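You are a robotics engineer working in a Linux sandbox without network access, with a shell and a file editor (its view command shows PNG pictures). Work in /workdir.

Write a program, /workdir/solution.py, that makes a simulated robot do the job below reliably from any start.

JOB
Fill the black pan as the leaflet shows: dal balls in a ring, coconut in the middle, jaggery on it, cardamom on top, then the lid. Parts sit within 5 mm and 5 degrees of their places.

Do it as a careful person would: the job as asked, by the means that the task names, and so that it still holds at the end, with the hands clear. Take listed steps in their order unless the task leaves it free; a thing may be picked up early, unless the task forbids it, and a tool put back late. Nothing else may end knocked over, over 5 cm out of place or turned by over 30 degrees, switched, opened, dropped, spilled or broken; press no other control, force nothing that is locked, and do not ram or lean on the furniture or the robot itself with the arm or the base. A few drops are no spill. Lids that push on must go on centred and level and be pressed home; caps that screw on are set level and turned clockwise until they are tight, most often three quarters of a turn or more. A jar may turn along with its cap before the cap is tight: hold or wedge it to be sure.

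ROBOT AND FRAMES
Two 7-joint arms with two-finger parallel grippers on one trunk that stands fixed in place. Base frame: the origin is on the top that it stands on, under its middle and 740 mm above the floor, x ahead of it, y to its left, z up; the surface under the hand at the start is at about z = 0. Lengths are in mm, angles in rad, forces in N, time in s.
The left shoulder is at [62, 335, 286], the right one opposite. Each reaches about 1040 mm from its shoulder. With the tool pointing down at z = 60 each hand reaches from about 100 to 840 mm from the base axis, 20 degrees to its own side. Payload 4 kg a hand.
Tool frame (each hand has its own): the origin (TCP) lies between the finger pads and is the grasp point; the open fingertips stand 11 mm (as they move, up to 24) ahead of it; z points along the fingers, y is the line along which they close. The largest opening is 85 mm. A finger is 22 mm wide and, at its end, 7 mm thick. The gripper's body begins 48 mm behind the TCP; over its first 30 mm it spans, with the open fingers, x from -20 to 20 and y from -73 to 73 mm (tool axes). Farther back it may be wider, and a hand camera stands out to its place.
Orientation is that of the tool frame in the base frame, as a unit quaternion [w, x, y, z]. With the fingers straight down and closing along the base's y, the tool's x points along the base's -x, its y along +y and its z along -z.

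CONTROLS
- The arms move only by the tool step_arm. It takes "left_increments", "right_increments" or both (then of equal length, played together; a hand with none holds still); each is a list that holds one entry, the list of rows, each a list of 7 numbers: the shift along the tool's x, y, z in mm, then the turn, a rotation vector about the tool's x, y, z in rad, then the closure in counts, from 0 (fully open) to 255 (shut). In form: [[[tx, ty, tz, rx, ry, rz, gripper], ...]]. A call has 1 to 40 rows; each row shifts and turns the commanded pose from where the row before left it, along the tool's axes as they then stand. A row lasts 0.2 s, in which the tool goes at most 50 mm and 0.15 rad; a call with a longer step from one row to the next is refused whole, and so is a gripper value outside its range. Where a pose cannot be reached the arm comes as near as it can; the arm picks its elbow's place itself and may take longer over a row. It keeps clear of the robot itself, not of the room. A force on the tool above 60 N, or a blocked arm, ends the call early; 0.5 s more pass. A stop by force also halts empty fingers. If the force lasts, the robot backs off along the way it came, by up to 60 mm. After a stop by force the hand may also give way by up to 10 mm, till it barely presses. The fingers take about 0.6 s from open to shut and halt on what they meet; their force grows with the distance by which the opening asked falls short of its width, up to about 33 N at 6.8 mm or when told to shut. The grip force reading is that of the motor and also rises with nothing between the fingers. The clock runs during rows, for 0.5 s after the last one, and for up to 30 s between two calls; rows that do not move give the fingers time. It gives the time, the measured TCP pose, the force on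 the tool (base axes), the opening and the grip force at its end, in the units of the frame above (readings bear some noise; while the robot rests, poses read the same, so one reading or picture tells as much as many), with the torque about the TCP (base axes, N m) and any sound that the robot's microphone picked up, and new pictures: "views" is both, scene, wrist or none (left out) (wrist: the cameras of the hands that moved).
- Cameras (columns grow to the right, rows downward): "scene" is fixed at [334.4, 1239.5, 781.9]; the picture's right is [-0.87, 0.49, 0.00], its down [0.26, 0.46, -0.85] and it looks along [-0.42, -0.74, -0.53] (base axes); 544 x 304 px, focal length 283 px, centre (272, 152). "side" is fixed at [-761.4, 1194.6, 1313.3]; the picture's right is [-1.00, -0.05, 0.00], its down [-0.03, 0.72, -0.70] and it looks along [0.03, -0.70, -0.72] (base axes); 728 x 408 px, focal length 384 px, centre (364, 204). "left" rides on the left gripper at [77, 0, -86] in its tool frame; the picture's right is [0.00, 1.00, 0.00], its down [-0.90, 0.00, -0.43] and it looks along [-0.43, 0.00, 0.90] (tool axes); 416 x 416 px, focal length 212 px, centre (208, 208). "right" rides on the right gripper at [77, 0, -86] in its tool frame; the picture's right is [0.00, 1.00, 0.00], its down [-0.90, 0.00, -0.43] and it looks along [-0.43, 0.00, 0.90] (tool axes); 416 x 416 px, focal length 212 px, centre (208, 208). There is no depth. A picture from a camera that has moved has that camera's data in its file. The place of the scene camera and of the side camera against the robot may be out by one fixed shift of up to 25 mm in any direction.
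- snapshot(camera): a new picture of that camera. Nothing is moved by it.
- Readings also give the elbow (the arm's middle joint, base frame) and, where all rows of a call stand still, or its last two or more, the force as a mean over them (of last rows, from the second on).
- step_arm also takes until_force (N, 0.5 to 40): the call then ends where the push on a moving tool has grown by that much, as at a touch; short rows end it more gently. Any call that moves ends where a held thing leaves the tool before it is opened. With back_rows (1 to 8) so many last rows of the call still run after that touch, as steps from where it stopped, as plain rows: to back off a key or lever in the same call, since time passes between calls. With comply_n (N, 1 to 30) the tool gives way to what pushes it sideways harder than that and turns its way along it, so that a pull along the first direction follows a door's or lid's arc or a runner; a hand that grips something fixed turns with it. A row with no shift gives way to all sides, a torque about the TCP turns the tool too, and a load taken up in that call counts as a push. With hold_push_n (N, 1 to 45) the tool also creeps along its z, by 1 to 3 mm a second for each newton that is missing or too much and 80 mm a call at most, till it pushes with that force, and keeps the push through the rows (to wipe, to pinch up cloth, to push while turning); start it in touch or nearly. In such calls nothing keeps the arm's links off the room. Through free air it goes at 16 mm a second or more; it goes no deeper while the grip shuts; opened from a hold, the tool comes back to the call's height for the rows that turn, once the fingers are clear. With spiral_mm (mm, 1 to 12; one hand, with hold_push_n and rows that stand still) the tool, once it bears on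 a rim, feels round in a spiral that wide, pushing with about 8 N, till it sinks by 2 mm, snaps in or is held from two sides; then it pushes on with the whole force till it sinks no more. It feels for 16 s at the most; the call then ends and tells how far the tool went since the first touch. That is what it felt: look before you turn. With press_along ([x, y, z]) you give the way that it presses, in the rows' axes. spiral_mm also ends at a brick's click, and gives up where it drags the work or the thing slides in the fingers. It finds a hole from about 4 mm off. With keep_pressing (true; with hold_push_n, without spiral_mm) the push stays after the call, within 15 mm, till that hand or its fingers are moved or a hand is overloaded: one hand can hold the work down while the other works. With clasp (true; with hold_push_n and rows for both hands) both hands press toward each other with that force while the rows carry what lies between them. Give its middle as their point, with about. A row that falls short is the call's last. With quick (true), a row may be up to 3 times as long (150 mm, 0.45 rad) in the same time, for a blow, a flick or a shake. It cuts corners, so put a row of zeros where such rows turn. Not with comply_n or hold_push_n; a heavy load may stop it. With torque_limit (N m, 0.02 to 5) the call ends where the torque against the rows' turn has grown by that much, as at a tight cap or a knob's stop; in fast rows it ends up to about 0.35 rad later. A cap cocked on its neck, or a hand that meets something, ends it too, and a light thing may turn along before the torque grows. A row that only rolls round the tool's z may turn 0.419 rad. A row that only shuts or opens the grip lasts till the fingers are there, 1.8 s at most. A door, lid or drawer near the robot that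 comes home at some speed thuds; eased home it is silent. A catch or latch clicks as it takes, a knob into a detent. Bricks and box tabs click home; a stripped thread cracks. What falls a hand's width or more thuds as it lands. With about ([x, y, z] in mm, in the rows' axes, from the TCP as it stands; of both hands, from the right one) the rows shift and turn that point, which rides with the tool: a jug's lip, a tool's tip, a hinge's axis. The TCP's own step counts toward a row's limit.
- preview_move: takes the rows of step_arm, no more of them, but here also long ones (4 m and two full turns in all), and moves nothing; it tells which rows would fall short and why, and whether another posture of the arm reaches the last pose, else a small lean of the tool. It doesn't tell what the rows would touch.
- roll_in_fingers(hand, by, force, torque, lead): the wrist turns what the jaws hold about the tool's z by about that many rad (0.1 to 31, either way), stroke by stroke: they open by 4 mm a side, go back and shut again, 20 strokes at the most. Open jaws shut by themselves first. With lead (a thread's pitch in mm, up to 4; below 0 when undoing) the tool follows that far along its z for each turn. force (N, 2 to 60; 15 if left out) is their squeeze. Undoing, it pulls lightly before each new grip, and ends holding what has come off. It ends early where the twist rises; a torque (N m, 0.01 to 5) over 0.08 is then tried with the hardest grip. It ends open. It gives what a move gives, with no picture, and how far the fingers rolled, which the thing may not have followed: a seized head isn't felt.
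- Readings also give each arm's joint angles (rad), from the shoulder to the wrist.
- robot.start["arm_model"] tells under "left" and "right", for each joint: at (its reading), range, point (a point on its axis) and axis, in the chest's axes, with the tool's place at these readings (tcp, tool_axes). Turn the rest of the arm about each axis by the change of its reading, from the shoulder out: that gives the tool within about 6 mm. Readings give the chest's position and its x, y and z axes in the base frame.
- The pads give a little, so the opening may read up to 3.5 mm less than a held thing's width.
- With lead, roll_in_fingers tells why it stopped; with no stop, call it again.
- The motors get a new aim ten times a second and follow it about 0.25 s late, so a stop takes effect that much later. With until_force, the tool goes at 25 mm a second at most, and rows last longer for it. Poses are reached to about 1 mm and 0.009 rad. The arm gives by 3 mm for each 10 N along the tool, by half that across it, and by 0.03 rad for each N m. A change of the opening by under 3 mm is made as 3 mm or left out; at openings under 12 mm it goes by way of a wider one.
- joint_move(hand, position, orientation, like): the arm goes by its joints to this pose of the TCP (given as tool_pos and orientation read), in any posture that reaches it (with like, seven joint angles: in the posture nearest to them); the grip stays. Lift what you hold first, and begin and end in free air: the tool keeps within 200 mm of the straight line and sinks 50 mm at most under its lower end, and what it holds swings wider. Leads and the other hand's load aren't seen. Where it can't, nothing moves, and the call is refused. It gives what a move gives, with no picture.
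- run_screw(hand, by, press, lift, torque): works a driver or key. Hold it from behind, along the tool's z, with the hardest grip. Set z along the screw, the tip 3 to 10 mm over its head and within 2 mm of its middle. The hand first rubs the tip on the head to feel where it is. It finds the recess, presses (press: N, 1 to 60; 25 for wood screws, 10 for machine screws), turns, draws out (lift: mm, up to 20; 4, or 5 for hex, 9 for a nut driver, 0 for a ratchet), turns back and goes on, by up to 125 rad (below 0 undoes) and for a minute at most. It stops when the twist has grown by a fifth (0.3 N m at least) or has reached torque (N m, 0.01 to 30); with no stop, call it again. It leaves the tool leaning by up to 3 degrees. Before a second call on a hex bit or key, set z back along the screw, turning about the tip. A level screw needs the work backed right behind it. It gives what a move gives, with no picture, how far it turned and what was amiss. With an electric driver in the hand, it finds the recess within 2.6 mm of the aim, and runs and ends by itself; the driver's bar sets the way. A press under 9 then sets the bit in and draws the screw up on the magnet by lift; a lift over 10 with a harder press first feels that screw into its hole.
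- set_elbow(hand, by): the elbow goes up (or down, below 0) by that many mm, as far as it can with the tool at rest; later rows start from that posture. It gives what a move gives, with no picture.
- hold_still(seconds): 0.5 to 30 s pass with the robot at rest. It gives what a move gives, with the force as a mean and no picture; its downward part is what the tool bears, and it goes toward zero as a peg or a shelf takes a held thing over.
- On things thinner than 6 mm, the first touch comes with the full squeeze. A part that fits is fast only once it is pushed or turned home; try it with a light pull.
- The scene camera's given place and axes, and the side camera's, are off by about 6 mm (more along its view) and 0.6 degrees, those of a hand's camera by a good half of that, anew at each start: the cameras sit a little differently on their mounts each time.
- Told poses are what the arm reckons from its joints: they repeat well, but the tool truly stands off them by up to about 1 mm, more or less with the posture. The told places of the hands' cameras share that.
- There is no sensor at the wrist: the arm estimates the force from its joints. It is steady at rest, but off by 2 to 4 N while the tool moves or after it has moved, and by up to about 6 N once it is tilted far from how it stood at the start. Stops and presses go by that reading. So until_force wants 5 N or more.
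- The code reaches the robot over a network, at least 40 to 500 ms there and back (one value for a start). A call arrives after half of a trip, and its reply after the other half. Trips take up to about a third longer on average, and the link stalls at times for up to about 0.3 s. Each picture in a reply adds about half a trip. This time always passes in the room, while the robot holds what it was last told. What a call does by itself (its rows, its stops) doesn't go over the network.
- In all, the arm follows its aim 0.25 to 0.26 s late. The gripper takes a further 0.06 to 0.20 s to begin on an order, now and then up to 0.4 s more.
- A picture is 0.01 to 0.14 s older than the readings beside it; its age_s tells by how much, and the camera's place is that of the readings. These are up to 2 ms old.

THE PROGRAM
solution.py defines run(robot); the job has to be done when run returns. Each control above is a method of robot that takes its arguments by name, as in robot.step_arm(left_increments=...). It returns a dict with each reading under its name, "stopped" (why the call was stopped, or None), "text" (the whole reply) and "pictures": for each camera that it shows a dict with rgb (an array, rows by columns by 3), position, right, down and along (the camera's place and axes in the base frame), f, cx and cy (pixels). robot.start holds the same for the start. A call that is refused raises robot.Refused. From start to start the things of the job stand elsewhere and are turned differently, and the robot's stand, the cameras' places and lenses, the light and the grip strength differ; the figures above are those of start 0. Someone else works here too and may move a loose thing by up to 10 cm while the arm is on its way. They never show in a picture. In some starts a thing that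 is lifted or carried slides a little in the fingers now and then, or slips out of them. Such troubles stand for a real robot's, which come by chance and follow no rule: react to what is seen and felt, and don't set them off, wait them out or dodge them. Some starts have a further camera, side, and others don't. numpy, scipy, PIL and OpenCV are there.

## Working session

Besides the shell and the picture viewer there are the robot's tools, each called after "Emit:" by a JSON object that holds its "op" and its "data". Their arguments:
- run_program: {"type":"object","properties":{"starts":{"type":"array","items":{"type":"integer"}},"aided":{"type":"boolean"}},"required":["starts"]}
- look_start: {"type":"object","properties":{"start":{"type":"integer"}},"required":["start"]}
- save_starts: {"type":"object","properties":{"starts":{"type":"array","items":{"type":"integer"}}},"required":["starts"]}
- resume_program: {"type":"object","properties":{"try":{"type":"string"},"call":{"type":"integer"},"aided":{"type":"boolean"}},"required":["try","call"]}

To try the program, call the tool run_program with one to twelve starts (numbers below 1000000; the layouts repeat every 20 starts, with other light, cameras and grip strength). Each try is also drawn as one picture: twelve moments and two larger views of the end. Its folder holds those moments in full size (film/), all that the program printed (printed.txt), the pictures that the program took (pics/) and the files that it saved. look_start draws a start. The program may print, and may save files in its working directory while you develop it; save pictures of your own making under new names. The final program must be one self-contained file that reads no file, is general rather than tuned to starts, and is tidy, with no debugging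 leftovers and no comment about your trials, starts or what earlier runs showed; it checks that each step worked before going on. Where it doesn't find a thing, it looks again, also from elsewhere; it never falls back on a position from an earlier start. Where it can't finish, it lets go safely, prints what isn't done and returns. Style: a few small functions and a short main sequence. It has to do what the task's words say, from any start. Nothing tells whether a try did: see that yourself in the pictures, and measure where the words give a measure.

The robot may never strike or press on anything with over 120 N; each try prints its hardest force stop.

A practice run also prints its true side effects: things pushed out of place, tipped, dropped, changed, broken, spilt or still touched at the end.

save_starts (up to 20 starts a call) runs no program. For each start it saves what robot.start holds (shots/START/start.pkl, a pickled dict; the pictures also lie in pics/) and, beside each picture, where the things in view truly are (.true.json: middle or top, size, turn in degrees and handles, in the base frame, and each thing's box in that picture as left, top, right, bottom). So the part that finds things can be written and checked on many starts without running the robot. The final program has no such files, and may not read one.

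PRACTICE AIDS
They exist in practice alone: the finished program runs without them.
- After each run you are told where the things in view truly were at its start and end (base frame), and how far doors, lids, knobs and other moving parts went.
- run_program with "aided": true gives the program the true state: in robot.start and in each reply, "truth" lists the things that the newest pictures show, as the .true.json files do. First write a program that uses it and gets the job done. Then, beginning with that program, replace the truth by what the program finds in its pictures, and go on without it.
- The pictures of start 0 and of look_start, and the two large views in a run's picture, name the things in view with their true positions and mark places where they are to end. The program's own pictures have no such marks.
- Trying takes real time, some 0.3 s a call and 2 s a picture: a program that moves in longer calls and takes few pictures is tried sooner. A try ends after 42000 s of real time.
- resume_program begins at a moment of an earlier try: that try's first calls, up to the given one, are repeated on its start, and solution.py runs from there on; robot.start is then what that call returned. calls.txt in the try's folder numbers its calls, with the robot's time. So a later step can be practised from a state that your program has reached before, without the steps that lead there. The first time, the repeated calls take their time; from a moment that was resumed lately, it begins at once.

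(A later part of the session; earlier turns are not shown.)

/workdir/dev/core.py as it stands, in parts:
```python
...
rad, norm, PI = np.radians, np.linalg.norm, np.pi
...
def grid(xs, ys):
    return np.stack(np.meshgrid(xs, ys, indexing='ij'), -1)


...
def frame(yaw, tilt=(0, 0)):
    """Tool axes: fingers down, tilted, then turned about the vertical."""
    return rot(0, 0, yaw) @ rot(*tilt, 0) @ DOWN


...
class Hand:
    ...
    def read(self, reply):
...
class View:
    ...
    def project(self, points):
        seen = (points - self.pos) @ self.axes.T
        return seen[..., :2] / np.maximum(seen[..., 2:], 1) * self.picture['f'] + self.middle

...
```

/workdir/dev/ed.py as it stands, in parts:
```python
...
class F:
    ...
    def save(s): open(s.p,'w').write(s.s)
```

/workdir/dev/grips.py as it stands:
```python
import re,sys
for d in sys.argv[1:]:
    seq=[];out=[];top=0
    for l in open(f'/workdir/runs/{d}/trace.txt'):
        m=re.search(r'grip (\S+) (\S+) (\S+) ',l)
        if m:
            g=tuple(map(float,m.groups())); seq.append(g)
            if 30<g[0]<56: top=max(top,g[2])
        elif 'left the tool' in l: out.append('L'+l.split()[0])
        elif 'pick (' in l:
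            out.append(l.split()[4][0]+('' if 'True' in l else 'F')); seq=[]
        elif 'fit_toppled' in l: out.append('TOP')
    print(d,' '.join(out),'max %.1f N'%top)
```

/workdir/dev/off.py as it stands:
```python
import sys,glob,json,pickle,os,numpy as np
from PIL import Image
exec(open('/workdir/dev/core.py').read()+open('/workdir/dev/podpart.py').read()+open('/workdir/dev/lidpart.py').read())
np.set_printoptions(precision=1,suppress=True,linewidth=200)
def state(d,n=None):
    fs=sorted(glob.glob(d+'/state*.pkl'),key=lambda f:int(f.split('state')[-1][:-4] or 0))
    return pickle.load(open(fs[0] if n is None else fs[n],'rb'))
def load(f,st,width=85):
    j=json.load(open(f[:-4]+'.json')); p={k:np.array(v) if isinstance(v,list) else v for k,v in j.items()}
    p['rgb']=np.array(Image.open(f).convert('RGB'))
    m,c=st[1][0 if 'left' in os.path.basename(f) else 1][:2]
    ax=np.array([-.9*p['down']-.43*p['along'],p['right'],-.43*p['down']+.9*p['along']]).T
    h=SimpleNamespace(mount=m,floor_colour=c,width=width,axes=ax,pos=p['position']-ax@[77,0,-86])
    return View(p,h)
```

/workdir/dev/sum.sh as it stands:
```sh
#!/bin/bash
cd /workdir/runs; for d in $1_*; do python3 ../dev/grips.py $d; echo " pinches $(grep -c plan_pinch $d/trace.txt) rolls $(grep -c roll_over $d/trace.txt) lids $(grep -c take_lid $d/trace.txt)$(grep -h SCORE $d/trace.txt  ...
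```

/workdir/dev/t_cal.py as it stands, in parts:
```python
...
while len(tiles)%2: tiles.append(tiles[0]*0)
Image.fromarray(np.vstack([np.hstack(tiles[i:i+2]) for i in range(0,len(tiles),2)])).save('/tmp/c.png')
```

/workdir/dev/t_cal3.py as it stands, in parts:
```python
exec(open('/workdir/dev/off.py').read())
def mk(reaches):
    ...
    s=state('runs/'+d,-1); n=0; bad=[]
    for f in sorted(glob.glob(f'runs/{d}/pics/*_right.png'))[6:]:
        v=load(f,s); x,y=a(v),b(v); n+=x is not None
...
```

```bash
cd /workdir; dev/sum.sh 045; grep -vE "grip|elbow" runs/045_start69/trace.txt | sed -n 1,200p | cut -c1-190 | tail -90
```

```text
045_start69 b b b b b b TOP bF TOP bF TOP bF TOP bF TOP bF TOP bF TOP max 2.2 N
 pinches 0 rolls 0 lids 0 balls 1.0 0.7 2.4 0.8 0.4 68.2 z22 t100 | coc 409.2 z14 t0 | jag 379.4 | car 454.7 z8 t0 y0 | lid 289.7 z34 t0 y0
045_start81 b b b b b b b b c j max 2.5 N
 pinches 2 rolls 0 lids 1 balls 1.3 2.0 1.3 2.8 1.0 0.9 | coc 1.0 | jag 0.0 | car 2.0 y0 | lid 3.0 y0
045_start82 b b b b b b c j L1068 b b b b b b b b b b b b b b b b b L1601 max 2.4 N
 pinches 25 rolls 3 lids 0 balls 2.3 0.0 69.0 118.8 69.6 2.6 | coc 2.0 | jag 1.0 | car 89.1 z9 t0 y-54 | lid 298.0 z34 t0 y-1
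045_start83 b b b b b b c j max 2.4 N
 pinches 2 rolls 0 lids 1 balls 2.2 2.3 1.2 3.3 1.4 0.5 | coc 1.8 | jag 1.1 | car 0.8 y0 | lid 0.8 y1
045_start86 b L99 b b L149 L152 b b L200 b cF L269 c j max 2.2 N
 pinches 1 rolls 0 lids 1 balls 1.7 1.0 0.9 0.6 3.0 1.5 | coc 2.0 | jag 1.0 | car 1.4 y0 | lid 2.2 y1
045_start87 b b b b b b c j max 2.0 N
 pinches 3 rolls 0 lids 1 balls 1.8 1.5 1.4 1.3 1.8 3.1 | coc 2.3 | jag 0.9 | car 0.7 y0 | lid 1.5 y-1
045_start90 b b b b b b c L222 c L250 j max 2.3 N
 pinches 3 rolls 1 lids 1 balls 0.9 2.2 0.6 1.5 1.0 0.6 | coc 1.0 | jag 2.2 | car 2.2 y0 | lid 2.2 y0
045_start94 b b b b b b c j max 2.9 N
 pinches 4 rolls 1 lids 4 balls 0.6 1.4 1.5 0.9 2.0 1.3 | coc 0.0 | jag 1.0 | car 0.0 y0 | lid 3.6 y2
045_start96 b b b b b b c j L336 max 2.1 N
 pinches 5 rolls 3 lids 1 balls 1.3 0.7 2.5 2.2 1.0 0.5 | coc 2.1 | jag 2.5 | car 1.7 y0 | lid 3.1 y0
297   ELBOW OUT [ 249.  -500.   621.1]
298   ELBOW OUT [ 248.8 -500.   622. ]
299   ELBOW OUT [ 248.8 -500.   622. ]
045_start98 b b b b b b c j max 2.5 N
 pinches 2 rolls 0 lids 1 balls 1.3 3.0 1.7 2.6 1.0 0.6 | coc 2.2 | jag 2.2 | car 2.8 y-1 | lid 1.4 y0
28  solve_mount ([368.8  10.6]) -> [-0.7  0.1 -2.7 -0.  -0.  -0. ]
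49  solve_mount ([369.6  13.9]) -> [-2.1  0.4 11.2 -0.   0.   0. ]
54     pan [368.9   8.5] 40.75 off [99 99 99 99 99 99 99 99] 
58  choose_part (R T 0) -> [ 283.4 -211.5    4.2]
66  pick (R T ball [ 283.4 -211.5    4.2] 0) -> True
71  put (R T 0 [ 283.4 -211.5    4.2]) -> None
75     pan [369.    8.3] 40.77 off [ 0.6 69.2 99.  99.  99.  68.4 99.  99. ] 
79  choose_part (R T 1) -> [ 357.5 -218.3    4.2]
90  pick (R T ball [ 357.5 -218.3    4.2] 0) -> True
98  put (R T 1 [ 357.5 -218.3    4.2]) -> None
102     pan [368.5   8.1] 40.79 off [ 0.5  0.7 69.5 99.  99.  68.5 99.  99. ] 
106  choose_part (R T 2) -> [ 431.8 -224.6    4.2]
116  pick (R T ball [ 431.8 -224.6    4.2] 0) -> True
124  put (R T 2 [ 431.8 -224.6    4.2]) -> None
127     pan [369.    8.4] 40.77 off [ 0.5  0.6  1.1 70.1 99.  68.5 99.  99. ] 
131  choose_part (R T 3) -> [ 276.4 -286.     4.2]
141  pick (R T ball [ 276.4 -286.     4.2] 0) -> True
146  put (R T 3 [ 276.4 -286.     4.2]) -> None
150     pan [369.3   8.5] 40.79 off [ 0.5  0.6  1.2  0.9 68.3 68.5 99.  99. ] 
154  choose_part (R T 4) -> [ 350.9 -293.5    4.2]
162  pick (R T ball [ 350.9 -293.5    4.2] 0) -> True
170  put (R T 4 [ 350.9 -293.5    4.2]) -> None
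174     pan [368.9   8.6] 40.69 off [ 0.5  0.6  1.1  0.9  1.3 67.7 99.  99. ] 
178  choose_part (R T 5) -> [ 426.7 -299.9    4.2]
188  pick (R T ball [ 426.7 -299.9    4.2] 0) -> True
194  put (R T 5 [ 426.7 -299.9    4.2]) -> None
197     pan [368.7   8.5] 40.76 off [ 0.6  0.6  1.1  0.9  1.3 67.7 99.  99. ] 
212   fit_toppled (ball [ 454. -102.] 0.00) -> <pos=[464.  -92.6  23. ] tilt=1.01 towards=1.42>
223   STOP 11 (left hand): the force on the tool changed by as much as was asked;
224   STOP 3 (left hand): the force on the tool changed by as much as was asked; 
224   short L [464.  -92.6  34.7] [-0.4  0.1 34.2] {'until_force': 6}
229  choose_part (R T 5) -> None
232     pan [369.    8.3] 40.72 off [ 0.6  0.6  1.1  0.9  1.4 67.7 99.  99. ] 
236  choose_part (R T 5) -> [468.4 -90.4   0. ]
269  pick (R T ball [468.4 -90.4   0. ] 0) -> False
272     pan [368.8   8.5] 40.73 off [ 0.7  0.7  1.   1.   1.4 67.6 99.  99. ] 
285   fit_toppled (ball [452. -92.] 0.00) -> <pos=[465.2 -91.5  25.2] tilt=1.15 towards=-1.74>
331  choose_part (R T 5) -> None
335     pan [368.8   8.6] 40.72 off [ 0.5  0.7  1.1  1.   1.4 67.6 99.  99. ] 
339  choose_part (R T 5) -> [ 473.7 -101.9    0. ]
371  pick (R T ball [ 473.7 -101.9    0. ] 1) -> False
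374     pan [369.    8.6] 40.73 off [ 0.7  0.7  1.   1.   1.5 67.5 99.  99. ] 
378  choose_part (R T 5) -> [ 473.9 -100.3    0. ]
387  fit_toppled (ball [ 473.9 -100.3] 0.00) -> <pos=[ 471.  -101.2   22.6] tilt=0.70 towards=0.54>
438     pan [369.    8.7] 40.71 off [ 0.6  0.7  1.   1.   1.3 67.7 99.  99. ] 
442  choose_part (R T 5) -> [472.4 -97.9   0. ]
445  pick (R T ball [472.4 -97.9   0. ] 2) -> False
448     pan [368.8   9.3] 40.77 off [ 0.5  0.7  1.1  0.9  1.3 67.7 99.  99. ] 
452  choose_part (R T 5) -> [471.8 -97.9   0. ]
461  fit_toppled (ball [471.8 -97.9] 0.00) -> <pos=[ 469.6 -100.6   23. ] tilt=0.71 towards=0.63>
508     pan [368.9   9.1] 40.64 off [ 0.6  0.6  1.   1.   1.4 67.6 99.  99. ] 
512  choose_part (R T 5) -> [472.5 -95.8   0. ]
516  pick (R T ball [472.5 -95.8   0. ] 3) -> False
519     pan [368.6   8.7] 40.65 off [ 0.6  0.7  1.   1.   1.5 67.6 99.  99. ] 
523  choose_part (R T 5) -> [472.1 -95.9   0. ]
532  fit_toppled (ball [472.1 -95.9] 0.00) -> <pos=[469.5 -99.5  23. ] tilt=0.70 towards=0.71>
581     pan [368.4   8.7] 40.69 off [ 0.6  0.7  0.9  1.2  1.4 67.6 99.  99. ] 
585  choose_part (R T 5) -> [472.8 -96.5   0. ]
588  pick (R T ball [472.8 -96.5   0. ] 4) -> False
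591     pan [369.1   8.5] 40.70 off [ 0.6  0.7  0.9  1.1  1.4 67.6 99.  99. ] 
595  choose_part (R T 5) -> [473.1 -97.5   0. ]
604  fit_toppled (ball [473.1 -97.5] 0.00) -> <pos=[470.7 -99.3  24.2] tilt=0.83 towards=0.73>
652     pan [368.9   9.3] 40.72 off [ 0.6  0.6  1.1  0.9  1.4 67.7 99.  99. ] 
656  choose_part (R T 5) -> [473.1 -97.9   0. ]
688  pick (R T ball [473.1 -97.9   0. ] 5) -> False
691     pan [368.7   8.6] 40.79 off [ 0.5  0.7  1.   1.1  1.5 67.5 99.  99. ] 
695  choose_part (R T 5) -> [473.1 -97.2   0. ]
704  fit_toppled (ball [473.1 -97.2] 0.00) -> <pos=[470.7 -99.6  23.4] tilt=0.78 towards=0.72>
752     pan [368.9   8.6] 40.73 off [ 0.5  0.6  1.1  1.   1.5 67.6 99.  99. ] 
SCORE balls 1.0 0.7 2.4 0.8 0.4 68.2 z22 t100 | coc 409.2 z14 t0 | jag 379.4 z15 t0 | car 454.7 z8 t0 y0 | lid 289.7 z34 t0 y0
```

```bash
cd /workdir && grep -vE "grip|elbow" runs/045_start82/trace.txt | cut -c1-200 | sed -n 26,130p
```

```text
191  put (R T 5 [ 434.2 -236.3    4.2]) -> None
194     pan [366.5  29.2] 44.00 off [ 1.6  0.4  0.6  1.4  1.2  1.6 99.  99. ] 
198  choose_part (R T 6) -> [ 423.2 -335.7    4.2]
207  pick (R T coconut [ 423.2 -335.7    4.2] 0) -> True
212  put (R T 6 [ 423.2 -335.7    4.2]) -> None
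215     pan [366.4  29.1] 44.02 off [ 1.5  0.4  0.7  1.4  1.2  1.5  1.5 99. ] 
220  choose_part (R T 7) -> [ 336.  -312.7    4.2]
233  pick (R T jaggery [ 336.  -312.7    4.2] 0) -> True
239  put (R T 7 [ 336.  -312.7    4.2]) -> None
242     pan [366.7  28.9] 44.05 off [1.7 0.3 0.7 1.3 1.2 1.6 1.4 1.7] 
253   pod_from_above (R T [ 334.3 -380.8    4.2]) -> <pos=[ 334.9 -381.1    4.2] axis=0.90>
253      truth ([334.0, -381.0, 8.0], 141.0, 0)
253  locate_pod (R T) -> <pos=[ 334.9 -381.1    4.2] axis=0.90>
253  plan_pinch () -> <hand=R tips=[ 334.9 -381.1    3.4] pos=[ 334.9 -381.1   27.4] yaw=-2.24 tilt=[0. 0.] opening=17.00 square=True gap=4.79 cost=0.06>
278  ridge_side (R T) -> 1.00
284   set_aside (R T 24.20 1.40) -> [ 399.8 -153.3    4.2]
294   pod_from_above (L T [ 399.8 -153.3]) -> <pos=[ 400.7 -156.3    4.2] axis=1.37>
294      truth ([400.0, -156.0, 8.0], -10.0, 0)
310   tip_over (L T [ 6.6  0.  21.3] 17 1.15) -> None
310  roll_over (R T 1.00) -> None
316     pan [366.4  29.2] 43.99 off [1.5 0.4 0.7 1.5 1.1 1.4 1.4 1.9] 
323   pod_from_above (R T [ 397.7 -345.7    4.2]) -> <pos=[ 398.6 -346.1    4.2] axis=0.48>
323      truth ([398.0, -346.0, 7.0], -62.0, 112)
323  locate_pod (R T) -> <pos=[ 398.6 -346.1    4.2] axis=0.48>
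323  plan_pinch () -> <hand=R tips=[ 398.6 -346.1    3.4] pos=[ 398.6 -346.1   27.4] yaw=-2.66 tilt=[0. 0.] opening=17.00 square=True gap=31.45 cost=0.17>
349  ridge_side (R T) -> -1.00
356   set_aside (R T 24.20 4.54) -> [ 399.6 -153.8    4.2]
364   pod_from_above (L T [ 399.6 -153.8]) -> <pos=[ 399.3 -154.4    4.2] axis=1.38>
364      truth ([398.0, -154.0, 7.0], -10.0, 115)
380   tip_over (L T [ 6.6 -0.  21.3] 17 1.15) -> None
380  roll_over (R T -1.00) -> None
389     pan [366.5  29. ] 43.99 off [1.5 0.4 0.7 1.3 1.2 1.7 1.3 1.9] 
396   pod_from_above (R T [ 398.1 -343.6    4.2]) -> <pos=[ 399.  -344.3    4.2] axis=0.41>
396      truth ([398.0, -344.0, 8.0], -65.0, 0)
396  locate_pod (R T) -> <pos=[ 399.  -344.3    4.2] axis=0.41>
396  plan_pinch () -> <hand=R tips=[ 399.  -344.3    3.4] pos=[ 399.  -344.3   27.4] yaw=-2.73 tilt=[0. 0.] opening=17.00 square=True gap=33.53 cost=0.19>
422  ridge_side (R T) -> 1.00
428   set_aside (R T 24.20 1.40) -> [ 399.5 -153.9    4.2]
435   pod_from_above (L T [ 399.5 -153.9]) -> <pos=[ 401.1 -152.2    4.2] axis=1.39>
435      truth ([401.0, -152.0, 8.0], 170.0, 0)
451   tip_over (L T [ 6.6 -0.  21.3] 17 1.15) -> None
451  roll_over (R T 1.00) -> None
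457     pan [366.7  28.9] 43.97 off [1.6 0.4 0.6 1.4 1.2 1.5 1.4 1.7] 
464   pod_from_above (R T [ 397.3 -344.7    4.2]) -> <pos=[ 398.4 -345.3    4.2] axis=0.59>
464      truth ([397.0, -345.0, 7.0], 123.0, 113)
464  locate_pod (R T) -> <pos=[ 398.4 -345.3    4.2] axis=0.59>
464  plan_pinch () -> <hand=R tips=[ 398.4 -345.3    3.4] pos=[ 398.4 -345.3   27.4] yaw=-2.55 tilt=[0. 0.] opening=17.00 square=True gap=31.20 cost=0.15>
475     pan [366.6  29.3] 43.98 off [1.5 0.3 0.7 1.4 1.1 1.7 1.4 1.9] 
511  locate_pod (R T) -> None
515     pan [366.5  29. ] 44.00 off [1.4 0.4 0.6 1.4 1.2 1.7 1.4 1.8] 
550  locate_pod (R T) -> None
554     pan [366.7  29.2] 43.98 off [1.4 0.4 0.6 1.4 1.2 1.7 1.4 1.8] 
589  locate_pod (R T) -> None
593     pan [366.5  28.9] 43.97 off [1.4 0.3 0.6 1.5 1.2 1.7 1.5 1.8] 
628  locate_pod (R T) -> None
632     pan [366.5  29.3] 44.02 off [1.4 0.3 0.7 1.4 1.1 1.7 1.4 1.8] 
667  locate_pod (R T) -> None
671     pan [366.1  29.1] 43.98 off [1.6 0.3 0.7 1.4 1.3 1.8 1.4 1.8] 
706  locate_pod (R T) -> None
710     pan [365.9  28.9] 44.01 off [1.5 0.3 0.6 1.4 1.1 1.8 1.5 1.9] 
745  locate_pod (R T) -> None
749     pan [366.5  28.8] 43.99 off [1.6 0.4 0.6 1.4 1.1 1.7 1.4 1.8] 
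784  locate_pod (R T) -> None
788     pan [366.2  29.1] 43.98 off [1.5 0.4 0.6 1.5 1.1 1.7 1.5 1.9] 
823  locate_pod (R T) -> None
827     pan [366.2  29.2] 44.01 off [1.6 0.3 0.7 1.4 1.  1.8 1.4 1.9] 
862  locate_pod (R T) -> None
866     pan [366.5  28.8] 44.00 off [1.6 0.4 0.6 1.4 1.2 1.7 1.3 1.8] 
901  locate_pod (R T) -> None
905     pan [366.5  29.2] 43.99 off [1.5 0.4 0.6 1.5 1.1 1.7 1.4 1.8] 
940  locate_pod (R T) -> None
944     pan [366.2  29.1] 44.00 off [1.5 0.4 0.7 1.5 1.2 1.7 1.4 1.8] 
979  locate_pod (R T) -> None
983     pan [366.5  28.9] 44.01 off [1.5 0.4 0.6 1.4 1.  1.7 1.4 1.9] 
1018  locate_pod (R T) -> None
1022     pan [366.7  29.1] 43.99 off [1.4 0.4 0.7 1.5 1.1 1.8 1.4 1.8] 
1041   pod_from_above (R T [225.5  -8.6   0. ]) -> None
1041      truth ([302.0, -18.0, 127.0], 82.0, 88)
1041  locate_pod (R T) -> <pos=[225.5  -8.6   0. ] axis=-1.21>
1041  plan_pinch () -> <hand=R tips=[225.5  -8.6  -0.8] pos=[225.5  -8.6  23.2] yaw=0.36 tilt=[0. 0.] opening=29.00 square=False gap=7.97 cost=6.20>
1055     pan [366.7  29.2] 43.96 off [1.5 0.3 0.7 1.5 1.1 1.4 1.4 2. ] 
1058   pod_from_above (R T [289.4 -32.9   4.9]) -> <pos=[291.  -30.2   4.9] axis=-1.15>
1058      truth ([290.0, -29.0, 10.0], 23.0, 66)
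1058  locate_pod (R T) -> <pos=[291.  -30.2   4.9] axis=-1.15>
1058  plan_pinch () -> <hand=R tips=[291.  -30.2   4.1] pos=[291.  -30.2  28.1] yaw=0.68 tilt=[0. 0.] opening=28.42 square=False gap=-6.32 cost=58.20>
1068    STOP 6 (right hand): the held thing left the tool; the commanded pose is no
1079   pick (R T ball [305.4  -5.3   4.9]) -> True
1086   set_aside (R T 25.48) -> [ 397.7 -153.9    4.2]
1090      pan [366.4  29.1] 43.95 off [ 1.4  0.4  0.7 68.5  1.1  1.6  1.4  1.8] 
1093   pod_from_above (R T [291.  -30.2   4.9]) -> <pos=[289.5 -28.9   4.9] axis=-1.06>
1093      truth ([289.0, -28.0, 8.0], -144.0, 116)
1093  make_room (R T <pos=[291.  -30.2   4.9] axis=-1.15>) -> <pos=[289.5 -28.9   4.9] axis=-1.06>
1093  plan_pinch () -> <hand=R tips=[296.5 -25.   13.9] pos=[296.5 -25.   37.9] yaw=0.51 tilt=[0. 0.] opening=29.00 square=False gap=2.64 cost=31.99>
1093  plan_pinch () -> <hand=R tips=[296.5 -25.   13.9] pos=[296.5 -25.   37.9] yaw=0.51 tilt=[0. 0.] opening=29.00 square=False gap=2.64 cost=31.99>
1093  plan_pinch () -> <hand=R tips=[296.5 -25.   13.9] pos=[296.5 -25.   37.9] yaw=0.51 tilt=[0. 0.] opening=29.00 square=False gap=2.64 cost=31.99>
1109     pan [366.4  28.9] 43.96 off [ 1.4  0.3  0.7 68.4  1.1  1.5  1.6  1.8] 
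1113  choose_part (R T 3) -> [ 399.1 -156.2    4.2]
1130  pick (R T ball [ 399.1 -156.2    4.2] 0) -> True
1138  put (R T 3 [ 399.1 -156.2    4.2]) -> None
1142     pan [366.2  28.5] 44.00 off [1.4 0.4 0.6 0.8 1.2 1.6 1.4 1.7] 
1145   pod_from_above (R T [288.7 -30.7   4.9]) -> <pos=[290.1 -29.1   4.9] axis=-1.02>
1145      truth ([289.0, -28.0, 8.0], -144.0, 116)
1145  locate_pod (R T) -> <pos=[290.1 -29.1   4.9] axis=-1.02>
1145  plan_pinch () -> <hand=R tips=[290.1 -29.1   4.1] pos=[290.1 -29.1  28.1] yaw=0.56 tilt=[0. 0.] opening=29.00 square=False gap=-6.76 cost=57.57>
1159   pick (R T ball [306.5  -5.5   4.9]) -> True
```

```bash
cd /workdir && awk '$1>=464 && $1<=480' runs/045_start82/trace.txt | cut -c1-170; echo; awk '$1>=1022 && $1<=1058' runs/045_start82/trace.txt | cut -c1-170; echo; awk '$1>=188 && $1<=440' runs/045_start69/trace.txt | cut -c1-150; ls runs/045_start82/pics | grep png | tr '\n' ' ' | cut -c1-1500
```

```text
464   pod_from_above (R T [ 397.3 -344.7    4.2]) -> <pos=[ 398.4 -345.3    4.2] axis=0.59>
464      truth ([397.0, -345.0, 7.0], 123.0, 113)
464  locate_pod (R T) -> <pos=[ 398.4 -345.3    4.2] axis=0.59>
464  plan_pinch () -> <hand=R tips=[ 398.4 -345.3    3.4] pos=[ 398.4 -345.3   27.4] yaw=-2.55 tilt=[0. 0.] opening=17.00 square=True gap=31.20 cost=0.15>
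469  grip 5.50 6.30 33.60 [ 398.  -346.2   28. ] -146 j3 -0.04
475     pan [366.6  29.3] 43.98 off [1.5 0.3 0.7 1.4 1.1 1.7 1.4 1.9] 
477   elbow r -0.35 -0.35

1022     pan [366.7  29.1] 43.99 off [1.4 0.4 0.7 1.5 1.1 1.8 1.4 1.8] 
1041   pod_from_above (R T [225.5  -8.6   0. ]) -> None
1041      truth ([302.0, -18.0, 127.0], 82.0, 88)
1041  locate_pod (R T) -> <pos=[225.5  -8.6   0. ] axis=-1.21>
1041  plan_pinch () -> <hand=R tips=[225.5  -8.6  -0.8] pos=[225.5  -8.6  23.2] yaw=0.36 tilt=[0. 0.] opening=29.00 square=False gap=7.97 cost=6.20>
1045  grip 15 14.90 0.10 [224.6  -7.6  24.2] 21 j3 -0.17
1046  grip 25 24.80 0.10 [224.6  -7.6  24.2] 21 j3 -0.17
1047  grip 5.50 5.90 0.00 [224.6  -7.6  24.2] 21 j3 -0.17
1051  grip 29.00 28.70 0.00 [225.1  -7.1  91.5] 21 j3 -0.28
1055     pan [366.7  29.2] 43.96 off [1.5 0.3 0.7 1.5 1.1 1.4 1.4 2. ] 
1058   pod_from_above (R T [289.4 -32.9   4.9]) -> <pos=[291.  -30.2   4.9] axis=-1.15>
1058      truth ([290.0, -29.0, 10.0], 23.0, 66)
1058  locate_pod (R T) -> <pos=[291.  -30.2   4.9] axis=-1.15>
1058  plan_pinch () -> <hand=R tips=[291.  -30.2   4.1] pos=[291.  -30.2  28.1] yaw=0.68 tilt=[0. 0.] opening=28.42 square=False gap=-6.32 cost=58.20>

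188  pick (R T ball [ 426.7 -299.9    4.2] 0) -> True
193   grip 51 51.10 0.00 [424.8 -30.6  92. ] -35 j3 0.19
194  put (R T 5 [ 426.7 -299.9    4.2]) -> None
197     pan [368.7   8.5] 40.76 off [ 0.6  0.6  1.1  0.9  1.3 67.7 99.  99. ] 
200   elbow r 0.39 0.39
203   elbow r 0.44 0.44
212   fit_toppled (ball [ 454. -102.] 0.00) -> <pos=[464.  -92.6  23. ] tilt=1.01 towards=1.42>
216   elbow r 0.46 0.46
220   elbow l -0.45 -0.34
223   STOP 11 (left hand): the force on the tool changed by as much as was asked;
224   STOP 3 (left hand): the force on the tool changed by as much as was asked; 
224   short L [464.  -92.6  34.7] [-0.4  0.1 34.2] {'until_force': 6}
226   grip 55 55.30 0.10 [462.8 -92.3  92. ] 279 j3 -0.29
229  choose_part (R T 5) -> None
230   elbow r 0.46 0.46
232     pan [369.    8.3] 40.72 off [ 0.6  0.6  1.1  0.9  1.4 67.7 99.  99. ] 
236  choose_part (R T 5) -> [468.4 -90.4   0. ]
243   grip 43.50 43.20 0.10 [470.  -98.   25.7] -45 j3 -0.02
244   grip 53.50 53.30 0.00 [470.  -98.   25.7] -45 j3 -0.02
245   grip 43.17 43.20 0.00 [470.  -98.   25.7] -45 j3 -0.02
246   grip 53.17 53.30 0.00 [470.  -98.   25.7] -45 j3 -0.02
247   grip 42.83 43.20 0.10 [470.  -98.   25.7] -45 j3 -0.02
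248   grip 52.83 53.30 0.00 [470.  -98.   25.7] -45 j3 -0.02
249   grip 42.50 41.90 0.10 [470.1 -98.   25.7] -45 j3 -0.02
250   grip 52.50 52.00 0.00 [470.  -98.   25.6] -45 j3 -0.02
251   grip 42.17 41.90 0.20 [470.  -98.   25.6] -45 j3 -0.02
252   grip 52.17 52.00 0.10 [470.  -97.9  25.6] -45 j3 -0.02
253   grip 41.83 41.90 0.00 [470.  -98.   25.6] -45 j3 -0.02
254   grip 51.83 52.00 0.10 [470.  -98.   25.6] -45 j3 -0.02
255   grip 41.50 41.20 0.20 [470.1 -97.9  25.7] -45 j3 -0.02
256   grip 51.50 51.10 0.10 [470.1 -98.   25.7] -45 j3 -0.02
257   grip 41.17 41.20 0.10 [470.1 -97.9  25.6] -45 j3 -0.02
258   grip 51.17 51.10 0.00 [470.1 -97.9  25.6] -45 j3 -0.02
259   grip 40.83 41.20 0.30 [470.1 -97.9  25.6] -45 j3 -0.02
260   grip 50.83 51.10 0.00 [470.1 -97.9  25.6] -45 j3 -0.02
261   grip 40.50 40.30 0.00 [470.2 -97.9  25.6] -45 j3 -0.02
262   grip 50.50 50.40 0.00 [470.2 -97.9  25.6] -45 j3 -0.02
263   grip 40.17 40.30 0.20 [470.2 -97.9  25.6] -45 j3 -0.02
264   grip 50.17 50.40 0.10 [470.2 -97.9  25.5] -45 j3 -0.02
265   grip 39.83 40.30 0.00 [470.2 -97.9  25.5] -45 j3 -0.02
269   grip 59 59.20 0.10 [470.  -97.7  91.8] -45 j3 -0.02
269  pick (R T ball [468.4 -90.4   0. ] 0) -> False
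272     pan [368.8   8.5] 40.73 off [ 0.7  0.7  1.   1.   1.4 67.6 99.  99. ] 
285   fit_toppled (ball [452. -92.] 0.00) -> <pos=[465.2 -91.5  25.2] tilt=1.15 towards=-1.74>
291   elbow l -0.40 -0.30
295   grip 45.00 45.20 0.00 [465.3 -91.8  37.6] 119 j3 -0.27
296   grip 55.00 55.30 0.00 [465.3 -91.8  37.6] 119 j3 -0.27
297   grip 44.50 44.50 0.00 [465.3 -91.8  37.6] 119 j3 -0.27
298   grip 54.50 54.40 0.00 [465.3 -91.8  37.6] 119 j3 -0.27
299   grip 44.00 44.50 0.10 [465.3 -91.8  37.6] 119 j3 -0.27
300   grip 54.00 54.40 0.00 [465.3 -91.8  37.6] 119 j3 -0.27
301   grip 43.50 43.20 0.00 [465.3 -91.8  37.5] 119 j3 -0.27
302   grip 53.50 53.30 0.00 [465.3 -91.8  37.5] 119 j3 -0.27
303   grip 43.00 43.20 0.10 [465.3 -91.8  37.5] 119 j3 -0.27
304   grip 53.00 53.30 0.10 [465.3 -91.8  37.5] 119 j3 -0.27
305   grip 42.50 42.50 0.10 [465.3 -91.8  37.5] 119 j3 -0.27
306   grip 52.50 52.40 0.00 [465.3 -91.8  37.5] 119 j3 -0.27
307   grip 42.00 42.50 0.00 [465.3 -91.8  37.5] 119 j3 -0.27
308   grip 52.00 52.40 0.00 [465.3 -91.8  37.5] 119 j3 -0.27
309   grip 41.50 41.20 0.80 [465.3 -91.8  37.5] 119 j3 -0.27
310   grip 51.50 51.10 0.10 [465.2 -91.8  37.5] 119 j3 -0.27
311   grip 41.00 41.20 0.10 [465.2 -91.8  37.5] 119 j3 -0.27
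312   grip 51.00 51.10 0.20 [465.3 -91.8  37.5] 119 j3 -0.27
313   grip 40.50 40.30 0.00 [465.3 -91.8  37.5] 119 j3 -0.27
314   grip 50.50 50.40 0.10 [465.2 -91.8  37.5] 119 j3 -0.27
315   grip 40.00 40.30 0.10 [465.2 -91.8  37.4] 119 j3 -0.27
316   grip 50.00 49.10 0.10 [465.2 -91.8  37.4] 119 j3 -0.27
317   grip 39.50 39.20 0.00 [465.2 -91.8  37.4] 119 j3 -0.27
318   grip 49.50 49.10 0.10 [465.2 -91.8  37.3] 119 j3 -0.27
319   grip 39.00 39.20 0.00 [465.2 -91.8  37.3] 119 j3 -0.27
320   grip 49.00 49.10 0.00 [465.2 -91.8  37.3] 119 j3 -0.27
321   grip 38.50 38.90 1.20 [465.2 -91.8  37.4] 119 j3 -0.27
322   grip 48.50 48.80 0.00 [465.2 -91.8  37.3] 119 j3 -0.27
323   grip 38.00 38.90 2.00 [465.2 -91.8  37.4] 119 j3 -0.27
328   grip 55 54.70 0.10 [465.3 -91.5  91.7] 119 j3 -0.29
331  choose_part (R T 5) -> None
332   elbow r 0.48 0.48
335     pan [368.8   8.6] 40.72 off [ 0.5  0.7  1.1  1.   1.4 67.6 99.  99. ] 
339  choose_part (R T 5) -> [ 473.7 -101.9    0. ]
345   grip 43.50 43.20 0.00 [ 477.7 -105.5   26.3] -36 j3 0.01
346   grip 53.50 53.30 0.10 [ 477.7 -105.5   26.3] -36 j3 0.01
347   grip 43.17 43.20 0.10 [ 477.7 -105.5   26.2] -36 j3 0.01
348   grip 53.17 53.30 0.00 [ 477.7 -105.5   26.2] -36 j3 0.01
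349   grip 42.83 43.20 0.00 [ 477.7 -105.5   26.2] -36 j3 0.01
350   grip 52.83 53.30 0.10 [ 477.7 -105.5   26.2] -36 j3 0.01
351   grip 42.50 42.50 0.10 [ 477.7 -105.5   26.2] -36 j3 0.01
352   grip 52.50 52.40 0.00 [ 477.7 -105.5   26.2] -36 j3 0.01
353   grip 42.17 42.50 0.10 [ 477.7 -105.5   26.1] -36 j3 0.01
354   grip 52.17 52.40 0.00 [ 477.6 -105.5   26.1] -36 j3 0.01
355   grip 41.83 42.50 0.10 [ 477.6 -105.5   26.1] -36 j3 0.01
356   grip 51.83 52.40 0.10 [ 477.6 -105.5   26.1] -36 j3 0.01
357   grip 41.50 41.20 0.00 [ 477.6 -105.5   26.1] -36 j3 0.01
358   grip 51.50 51.10 0.00 [ 477.6 -105.5   26.1] -36 j3 0.01
359   grip 41.17 41.20 0.10 [ 477.6 -105.5   26.1] -36 j3 0.01
360   grip 51.17 51.10 0.10 [ 477.6 -105.5   26. ] -36 j3 0.01
361   grip 40.83 40.30 0.00 [ 477.6 -105.6   26. ] -36 j3 0.01
362   grip 50.83 51.10 0.00 [ 477.6 -105.5   26. ] -36 j3 0.01
363   grip 40.50 40.30 0.20 [ 477.6 -105.6   26. ] -36 j3 0.01
364   grip 50.50 50.40 0.10 [ 477.6 -105.6   26. ] -36 j3 0.01
365   grip 40.17 40.30 0.20 [ 477.6 -105.6   26. ] -36 j3 0.01
366   grip 50.17 50.40 0.00 [ 477.6 -105.6   26. ] -36 j3 0.01
367   grip 39.83 40.30 0.10 [ 477.6 -105.5   26. ] -36 j3 0.01
371   grip 59 59.20 0.10 [ 477.7 -105.1   92.5] -36 j3 0.02
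371  pick (R T ball [ 473.7 -101.9    0. ] 1) -> False
374     pan [369.    8.6] 40.73 off [ 0.7  0.7  1.   1.   1.5 67.5 99.  99. ] 
378  choose_part (R T 5) -> [ 473.9 -100.3    0. ]
387  fit_toppled (ball [ 473.9 -100.3] 0.00) -> <pos=[ 471.  -101.2   22.6] tilt=0.70 towards=0.54>
391  elbow r 0.42 0.42
395  elbow l -0.40 -0.29
398  grip 45.00 44.80 0.10 [ 470.8 -101.5   34.5] 149 j3 -0.26
399  grip 55.00 54.70 0.10 [ 470.8 -101.5   34.4] 149 j3 -0.26
400  grip 44.50 44.80 0.00 [ 470.8 -101.5   34.4] 149 j3 -0.26
401  grip 54.50 54.70 0.10 [ 470.8 -101.5   34.4] 149 j3 -0.26
402  grip 44.00 43.60 0.00 [ 470.5 -101.2   35.1] 149 j3 -0.26
403  grip 54.00 53.60 0.00 [ 470.6 -101.2   35.1] 149 j3 -0.26
404  grip 43.50 43.60 0.10 [ 470.6 -101.2   35. ] 149 j3 -0.26
405  grip 53.50 53.60 0.10 [ 470.6 -101.1   35. ] 149 j3 -0.26
406  grip 43.00 42.80 0.20 [ 470.6 -101.1   35. ] 149 j3 -0.26
407  grip 53.00 52.70 0.00 [ 470.6 -101.1   34.9] 149 j3 -0.26
408  grip 42.50 42.80 0.00 [ 470.6 -101.1   34.9] 149 j3 -0.26
409  grip 52.50 52.70 0.10 [ 470.5 -101.1   34.8] 149 j3 -0.26
410  grip 42.00 41.60 0.00 [ 470.6 -101.    34.8] 149 j3 -0.26
411  grip 52.00 51.70 0.10 [ 470.6 -101.    34.8] 149 j3 -0.26
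412  grip 41.50 41.60 0.10 [ 470.6 -101.    34.7] 149 j3 -0.26
413  grip 51.50 51.70 0.10 [ 470.6 -100.9   34.7] 149 j3 -0.26
414  grip 41.00 40.90 0.10 [ 470.5 -100.9   34.6] 149 j3 -0.26
415  grip 51.00 50.80 0.10 [ 470.5 -100.9   34.6] 149 j3 -0.26
416  grip 40.50 40.90 0.00 [ 470.5 -100.9   34.6] 149 j3 -0.26
417  grip 50.50 50.80 0.00 [ 470.7 -101.    34.7] 149 j3 -0.26
418  grip 40.00 39.60 0.00 [ 470.8 -101.    34.7] 149 j3 -0.26
419  grip 50.00 49.70 0.00 [ 470.7 -101.    34.6] 149 j3 -0.26
420  grip 39.50 39.60 0.10 [ 470.8 -100.9   34.6] 149 j3 -0.26
421  grip 49.50 49.70 0.10 [ 470.7 -100.9   34.6] 149 j3 -0.26
422  grip 39.00 38.90 0.00 [ 470.7 -100.9   34.5] 149 j3 -0.26
423  grip 49.00 48.80 0.10 [ 470.7 -100.9   34.5] 149 j3 -0.26
424  grip 38.50 38.90 0.00 [ 470.7 -100.9   34.4] 149 j3 -0.26
425  grip 48.50 48.80 0.00 [ 470.8 -100.8   34.4] 149 j3 -0.26
426  grip 38.00 38.30 1.70 [ 470.7 -100.8   34.4] 149 j3 -0.26
430  grip 55 54.70 0.10 [ 470.7 -101.4   92.5] 149 j3 -0.27
434  elbow l 0.54 0.54
436   elbow r 0.41 0.41
438     pan [369.    8.7] 40.71 off [ 0.6  0.7  1.   1.   1.3 67.7 99.  99. ] 
000_left.png 000_right.png 000_scene.png 000_side.png 016_left.png 020_left.png 025_left.png 030_left.png 035_left.png 043_right.png 047_right.png 052_right.png 057_right.png 062_right.png 066_right.png 070_right.png 075_right.png 078_right.png 087_right.png 095_right.png 1003_right.png 1007_right.png 100_right.png 1012_right.png 1016_right.png 1019_right.png 1023_right.png 1027_right.png 1031_right.png 1035_right.png 1039_right.png 103_right.png 1043_right.png 1047_right.png 1051_right.png 1055_right.png 1058_right.png 1063_right.png 1067_right.png 1071_right.png 1075_right.png 1079_right.png 1083_right.png 1087_right.png 1091_right.png 1095_right.png 1098_right.png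 1102_right.png 1106_right.png 1111_right.png 1125_right.png 1128_right.png 1133_right.png 115_right.png 1160_right.png 1163_right.png 1180_right.png 1184_right.png 1188_right.png 1206_right.png 1213_right.png 1216_right.png 1221_right.png 1242_right.png 1245_right.png 124_right.png 1267_right.png 1271_right.png 1274_right.png 1286_right.png 128_right.png 1293_right.png 1296_right.png 1299_right.png 1318_right.png 131_right.png 1321_right.png 1326_right.png 1341_right.png 1345_right.png 1364_right.png 1368_right.png 1372_right.png 1386_right.png 1393_right.png 1398_right.png 1401_right.png 1411_right.png 1418_right.png 1421_right.png 1426_right.png 1445_right.png 1448_right.png 1453_right.png 145_right.png 1467_right.png 1470_right.png 1473_right.png 1490_right.png 1493_right.png 1508_right.png 1512_right.png 1516
```

```bash
cd /workdir && grep snapshot runs/045_start69/calls.txt | awk '{printf "%s ",$1}' | cut -c1-500; cat > dev/t_top.py <<'E'
exec(open('/workdir/dev/off.py').read())
d='runs/045_start69'; st=state(d,-1)
fs=sorted(glob.glob(d+'/pics/*_right.png'),key=lambda f:int(os.path.basename(f).split('_')[0]))
print([os.path.basename(f)[:3] for f in fs if 200<int(os.path.basename(f).split('_')[0])<480])
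t=[];m=[]
for n in sys.argv[1:]:
    v=load(f'{d}/pics/{n}_right.png',st,55); c=v.project(np.array([470,-100,22.])).astype(int)
    cut=lambda im: cv2.resize(cv2.getRectSubPix(im,(100,100),tuple(map(float,c))),(300,300),interpolation=cv2.INTER_CUBIC)
    t.append(cut(v.picture['rgb'])); m.append(np.dstack([cut((v.maps['ball']*255).astype(np.uint8))]*3))
Image.fromarray(np.vstack([np.hstack(t),np.hstack(m)])).save('/tmp/c.png')
E
python3 dev/t_top.py 000 2>&1 | head -3
```

```text
13 16 20 24 28 34 37 41 45 49 52 54 58 61 68 75 79 82 95 102 106 109 121 127 131 134 143 150 154 157 167 174 178 181 190 197 202 206 209 212 232 236 240 272 276 279 282 285 335 339 342 374 378 381 384 387 438 442 445 448 452 455 458 461 508 512 516 519 523 526 529 532 581 585 588 591 595 598 601 604 652 656 659 691 695 698 701 704 752 
['206', '210', '214', '223', '231', '236', '240', '244', '247', '270', '274', '278', '313', '317', '320', '323', '327', '380', '384', '388', '421', '425', '428', '432', '435']
```

```bash
cd /workdir && cat >> dev/off.py <<'E'
def pics(d):
    calls=[int(l.split()[0]) for l in open(d+'/calls.txt') if 'snapshot' in l]
    fs=sorted(glob.glob(d+'/pics/*.png'),key=lambda f:int(os.path.basename(f).split('_')[0]))
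    fs=[f for f in fs if not os.path.basename(f).startswith('000')]
    return dict(zip(calls[-len(fs):],fs))
E
cat > dev/t_top.py <<'E'
exec(open('/workdir/dev/off.py').read())
d='runs/045_start69'; st=state(d,-1); P=pics(d)
rows=[]
for grp in ((202,206,209,212),(378,381,384,387)):
  t=[];m=[]
  for n in grp:
    v=load(P[n],st,55); c=v.project(np.array([470,-100,22.])).astype(int)
    cut=lambda im: cv2.resize(cv2.getRectSubPix(im,(100,100),tuple(map(float,c))),(280,280),interpolation=cv2.INTER_CUBIC)
    t.append(cut(v.picture['rgb'])); m.append(np.dstack([cut((v.maps['ball']*255).astype(np.uint8))]*3))
  rows+= [np.hstack(t),np.hstack(m)]
Image.fromarray(np.vstack(rows)).save('/tmp/c.png')
E
python3 dev/t_top.py
```

```text
(no output)
```

View /tmp/c.png

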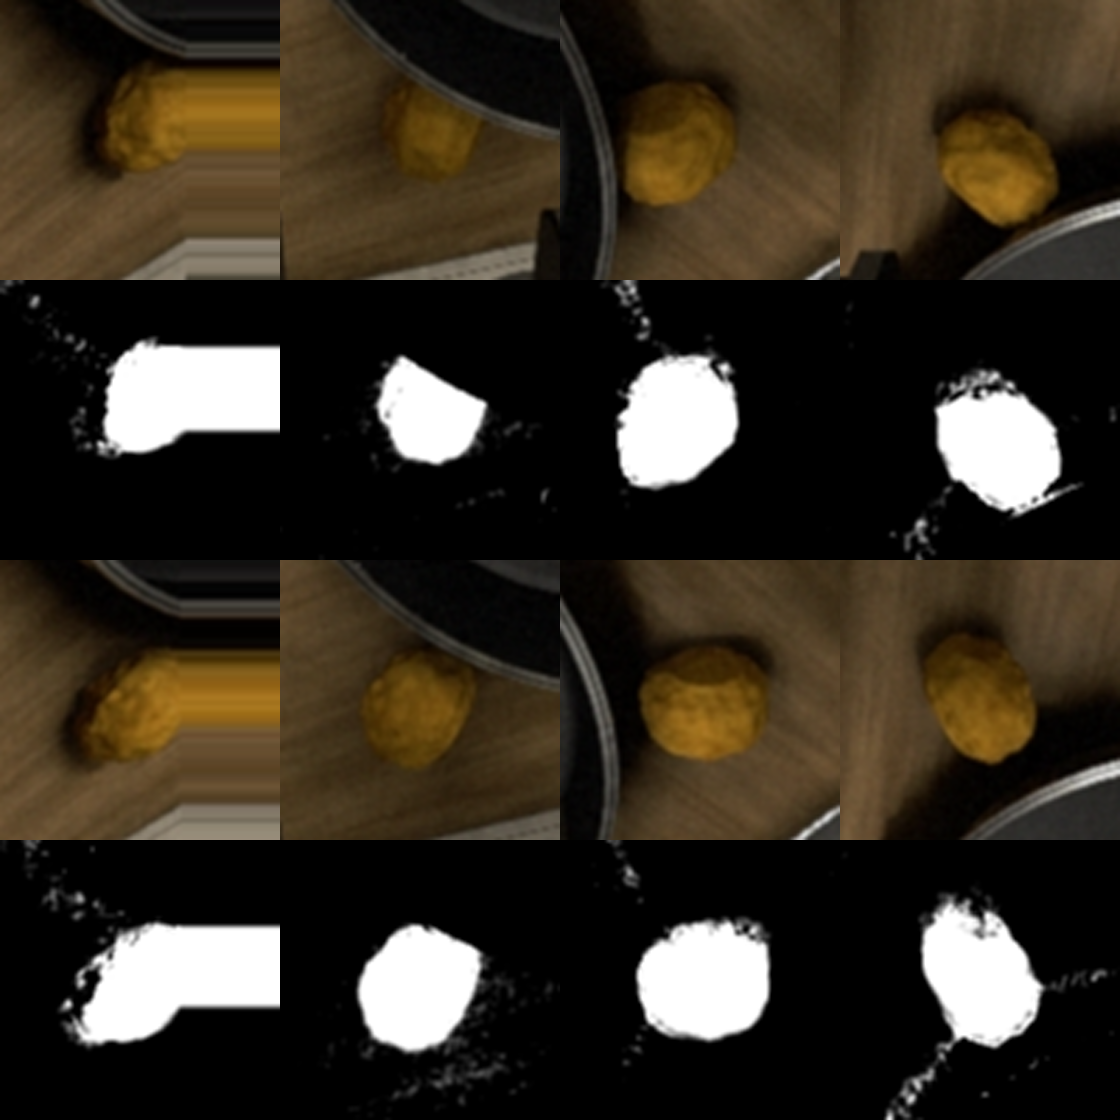

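```bash
cd /workdir && grep -n "ridge_side" -h runs/045_*/trace.txt | head -0; python3 - <<'E'
import json,glob
f=glob.glob('/workdir/shots/0/*.true.json')+glob.glob('/workdir/shots/0/pics/*.true.json')
j=json.load(open(f[0])); j=j if isinstance(j,list) else j.get('things',j)
print([t for t in j if 'ball' in t['name']][0])
E
cat > dev/t_ridge.py <<'E'
exec(open('/workdir/dev/off.py').read())
d='runs/045_start82'; P=pics(d)
L=[n for n,f in P.items() if 'left' in f and n>100]; print(L)
t=[]
for n in (L[0],L[2],L[4]):
    im=np.array(Image.open(P[n]).convert('RGB')); t.append(im)
Image.fromarray(np.vstack([np.hstack(t),np.hstack([cv2.resize(i[70:174,156:260],(416,416),interpolation=cv2.INTER_CUBIC) for i in t])])).save('/tmp/c.png')
E
python3 dev/t_ridge.py; awk '$1>=253 && $1<=425' runs/045_start82/trace.txt | grep -E "grip 5.5|ridge"
```

```text
{'name': 'dal ball', 'centre': [274.0, -159.0, 21.0], 'size': [45.0, 45.0, 33.0], 'yaw': 88.0, 'tilt': 0, 'foot_top_z': [4.0, 37.0], 'box': [162, 179, 172, 188]}
[272, 294, 343, 364, 416, 435]
258  grip 5.50 7.30 27.40 [ 334.5 -382.7   28.4] -128 j3 -0.04
278  ridge_side (R T) -> 1.00
328  grip 5.50 7.30 26.80 [ 398.7 -345.6   29.2] -152 j3 -0.04
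349  ridge_side (R T) -> -1.00
401  grip 5.50 6.90 30.90 [ 399.7 -344.    28.1] -156 j3 -0.03
422  ridge_side (R T) -> 1.00
```

View /tmp/c.png

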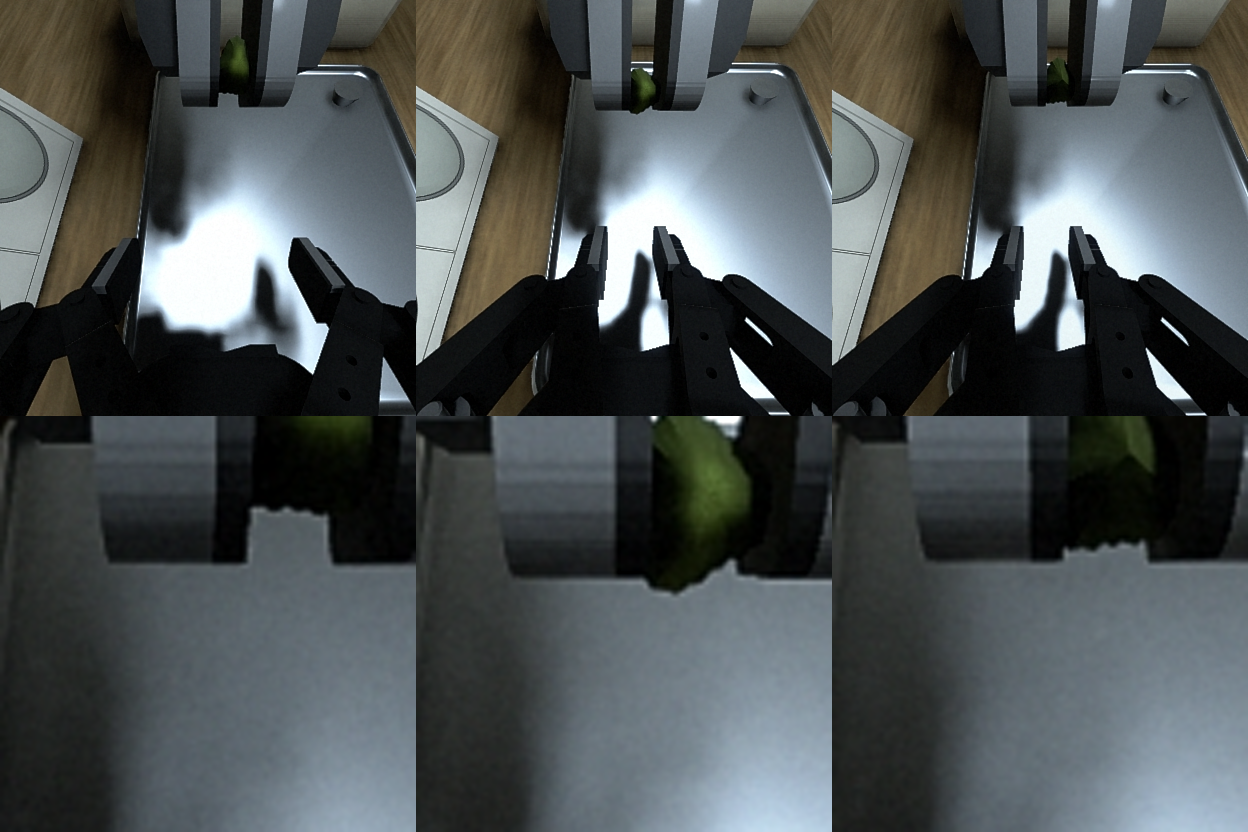

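```bash
cd /workdir && cat > dev/t_ridge.py <<'E'
exec(open('/workdir/dev/off.py').read())
import re
holding, viewing = (-PI / 2, (0, rad(43))), (PI / 2, (0, rad(47)))
cases=[]
for d in sorted(glob.glob('runs/03[4-9]_*')+glob.glob('runs/04*')):
    if not os.path.exists(d+'/trace.txt') or not glob.glob(d+'/state*.pkl'): continue
    tr=open(d+'/trace.txt').read().split('\n')
    if not any('solve_mount' in l for l in tr): continue
    try: P=pics(d); st=state(d,-1)
    except Exception as e: continue
    last=w=None
    for l in tr:
        if ' truth (' in l: last=l.split('truth')[1]
        if 'grip 5.50' in l: w=float(l.split()[3])
        if 'ridge_side' in l:
            n=int(l.split()[0]); k=max(c for c in P if c<=n and 'left' in P[c])
            if n-k>12: continue
            v=load(P[k],st,30); p=v.picture
            ax=frame(*viewing); lp=p['position']-ax@[77,0,-86]; middle=lp+ax@[77,0,-36]; across=frame(*holding).T[[2,1]]
            around=grid(*[np.arange(-14,14.1,.2)]*2); px=v.project(middle+around@across).astype(np.float32)
            rgb=cv2.remap(p['rgb'],px,None,cv2.INTER_LINEAR)
            cases.append(dict(d=d[5:],n=n,t=int(last.split(',')[-1].strip(' )')) if 'None' not in last else -1,w=w,res=l.split('->')[1].strip(),rgb=rgb,f=P[k],st=(None,st[1]),middle=middle))
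pickle.dump(cases,open('dev/ridge.pkl','wb')); print(len(cases))
T=[]
for i,c in enumerate(cases):
    im=(255*(c['rgb']/255.)**.6).astype(np.uint8).copy(); cv2.putText(im,f"{i} t{c['t']} {c['res'][:2]} {c['w']}",(1,136),0,.4,(255,0,0)); T.append(im)
while len(T)%10: T.append(T[0]*0)
Image.fromarray(np.vstack([np.hstack(T[i:i+10]) for i in range(0,len(T),10)])).save('/tmp/c.png')
E
python3 dev/t_ridge.py
```

```text
69
```

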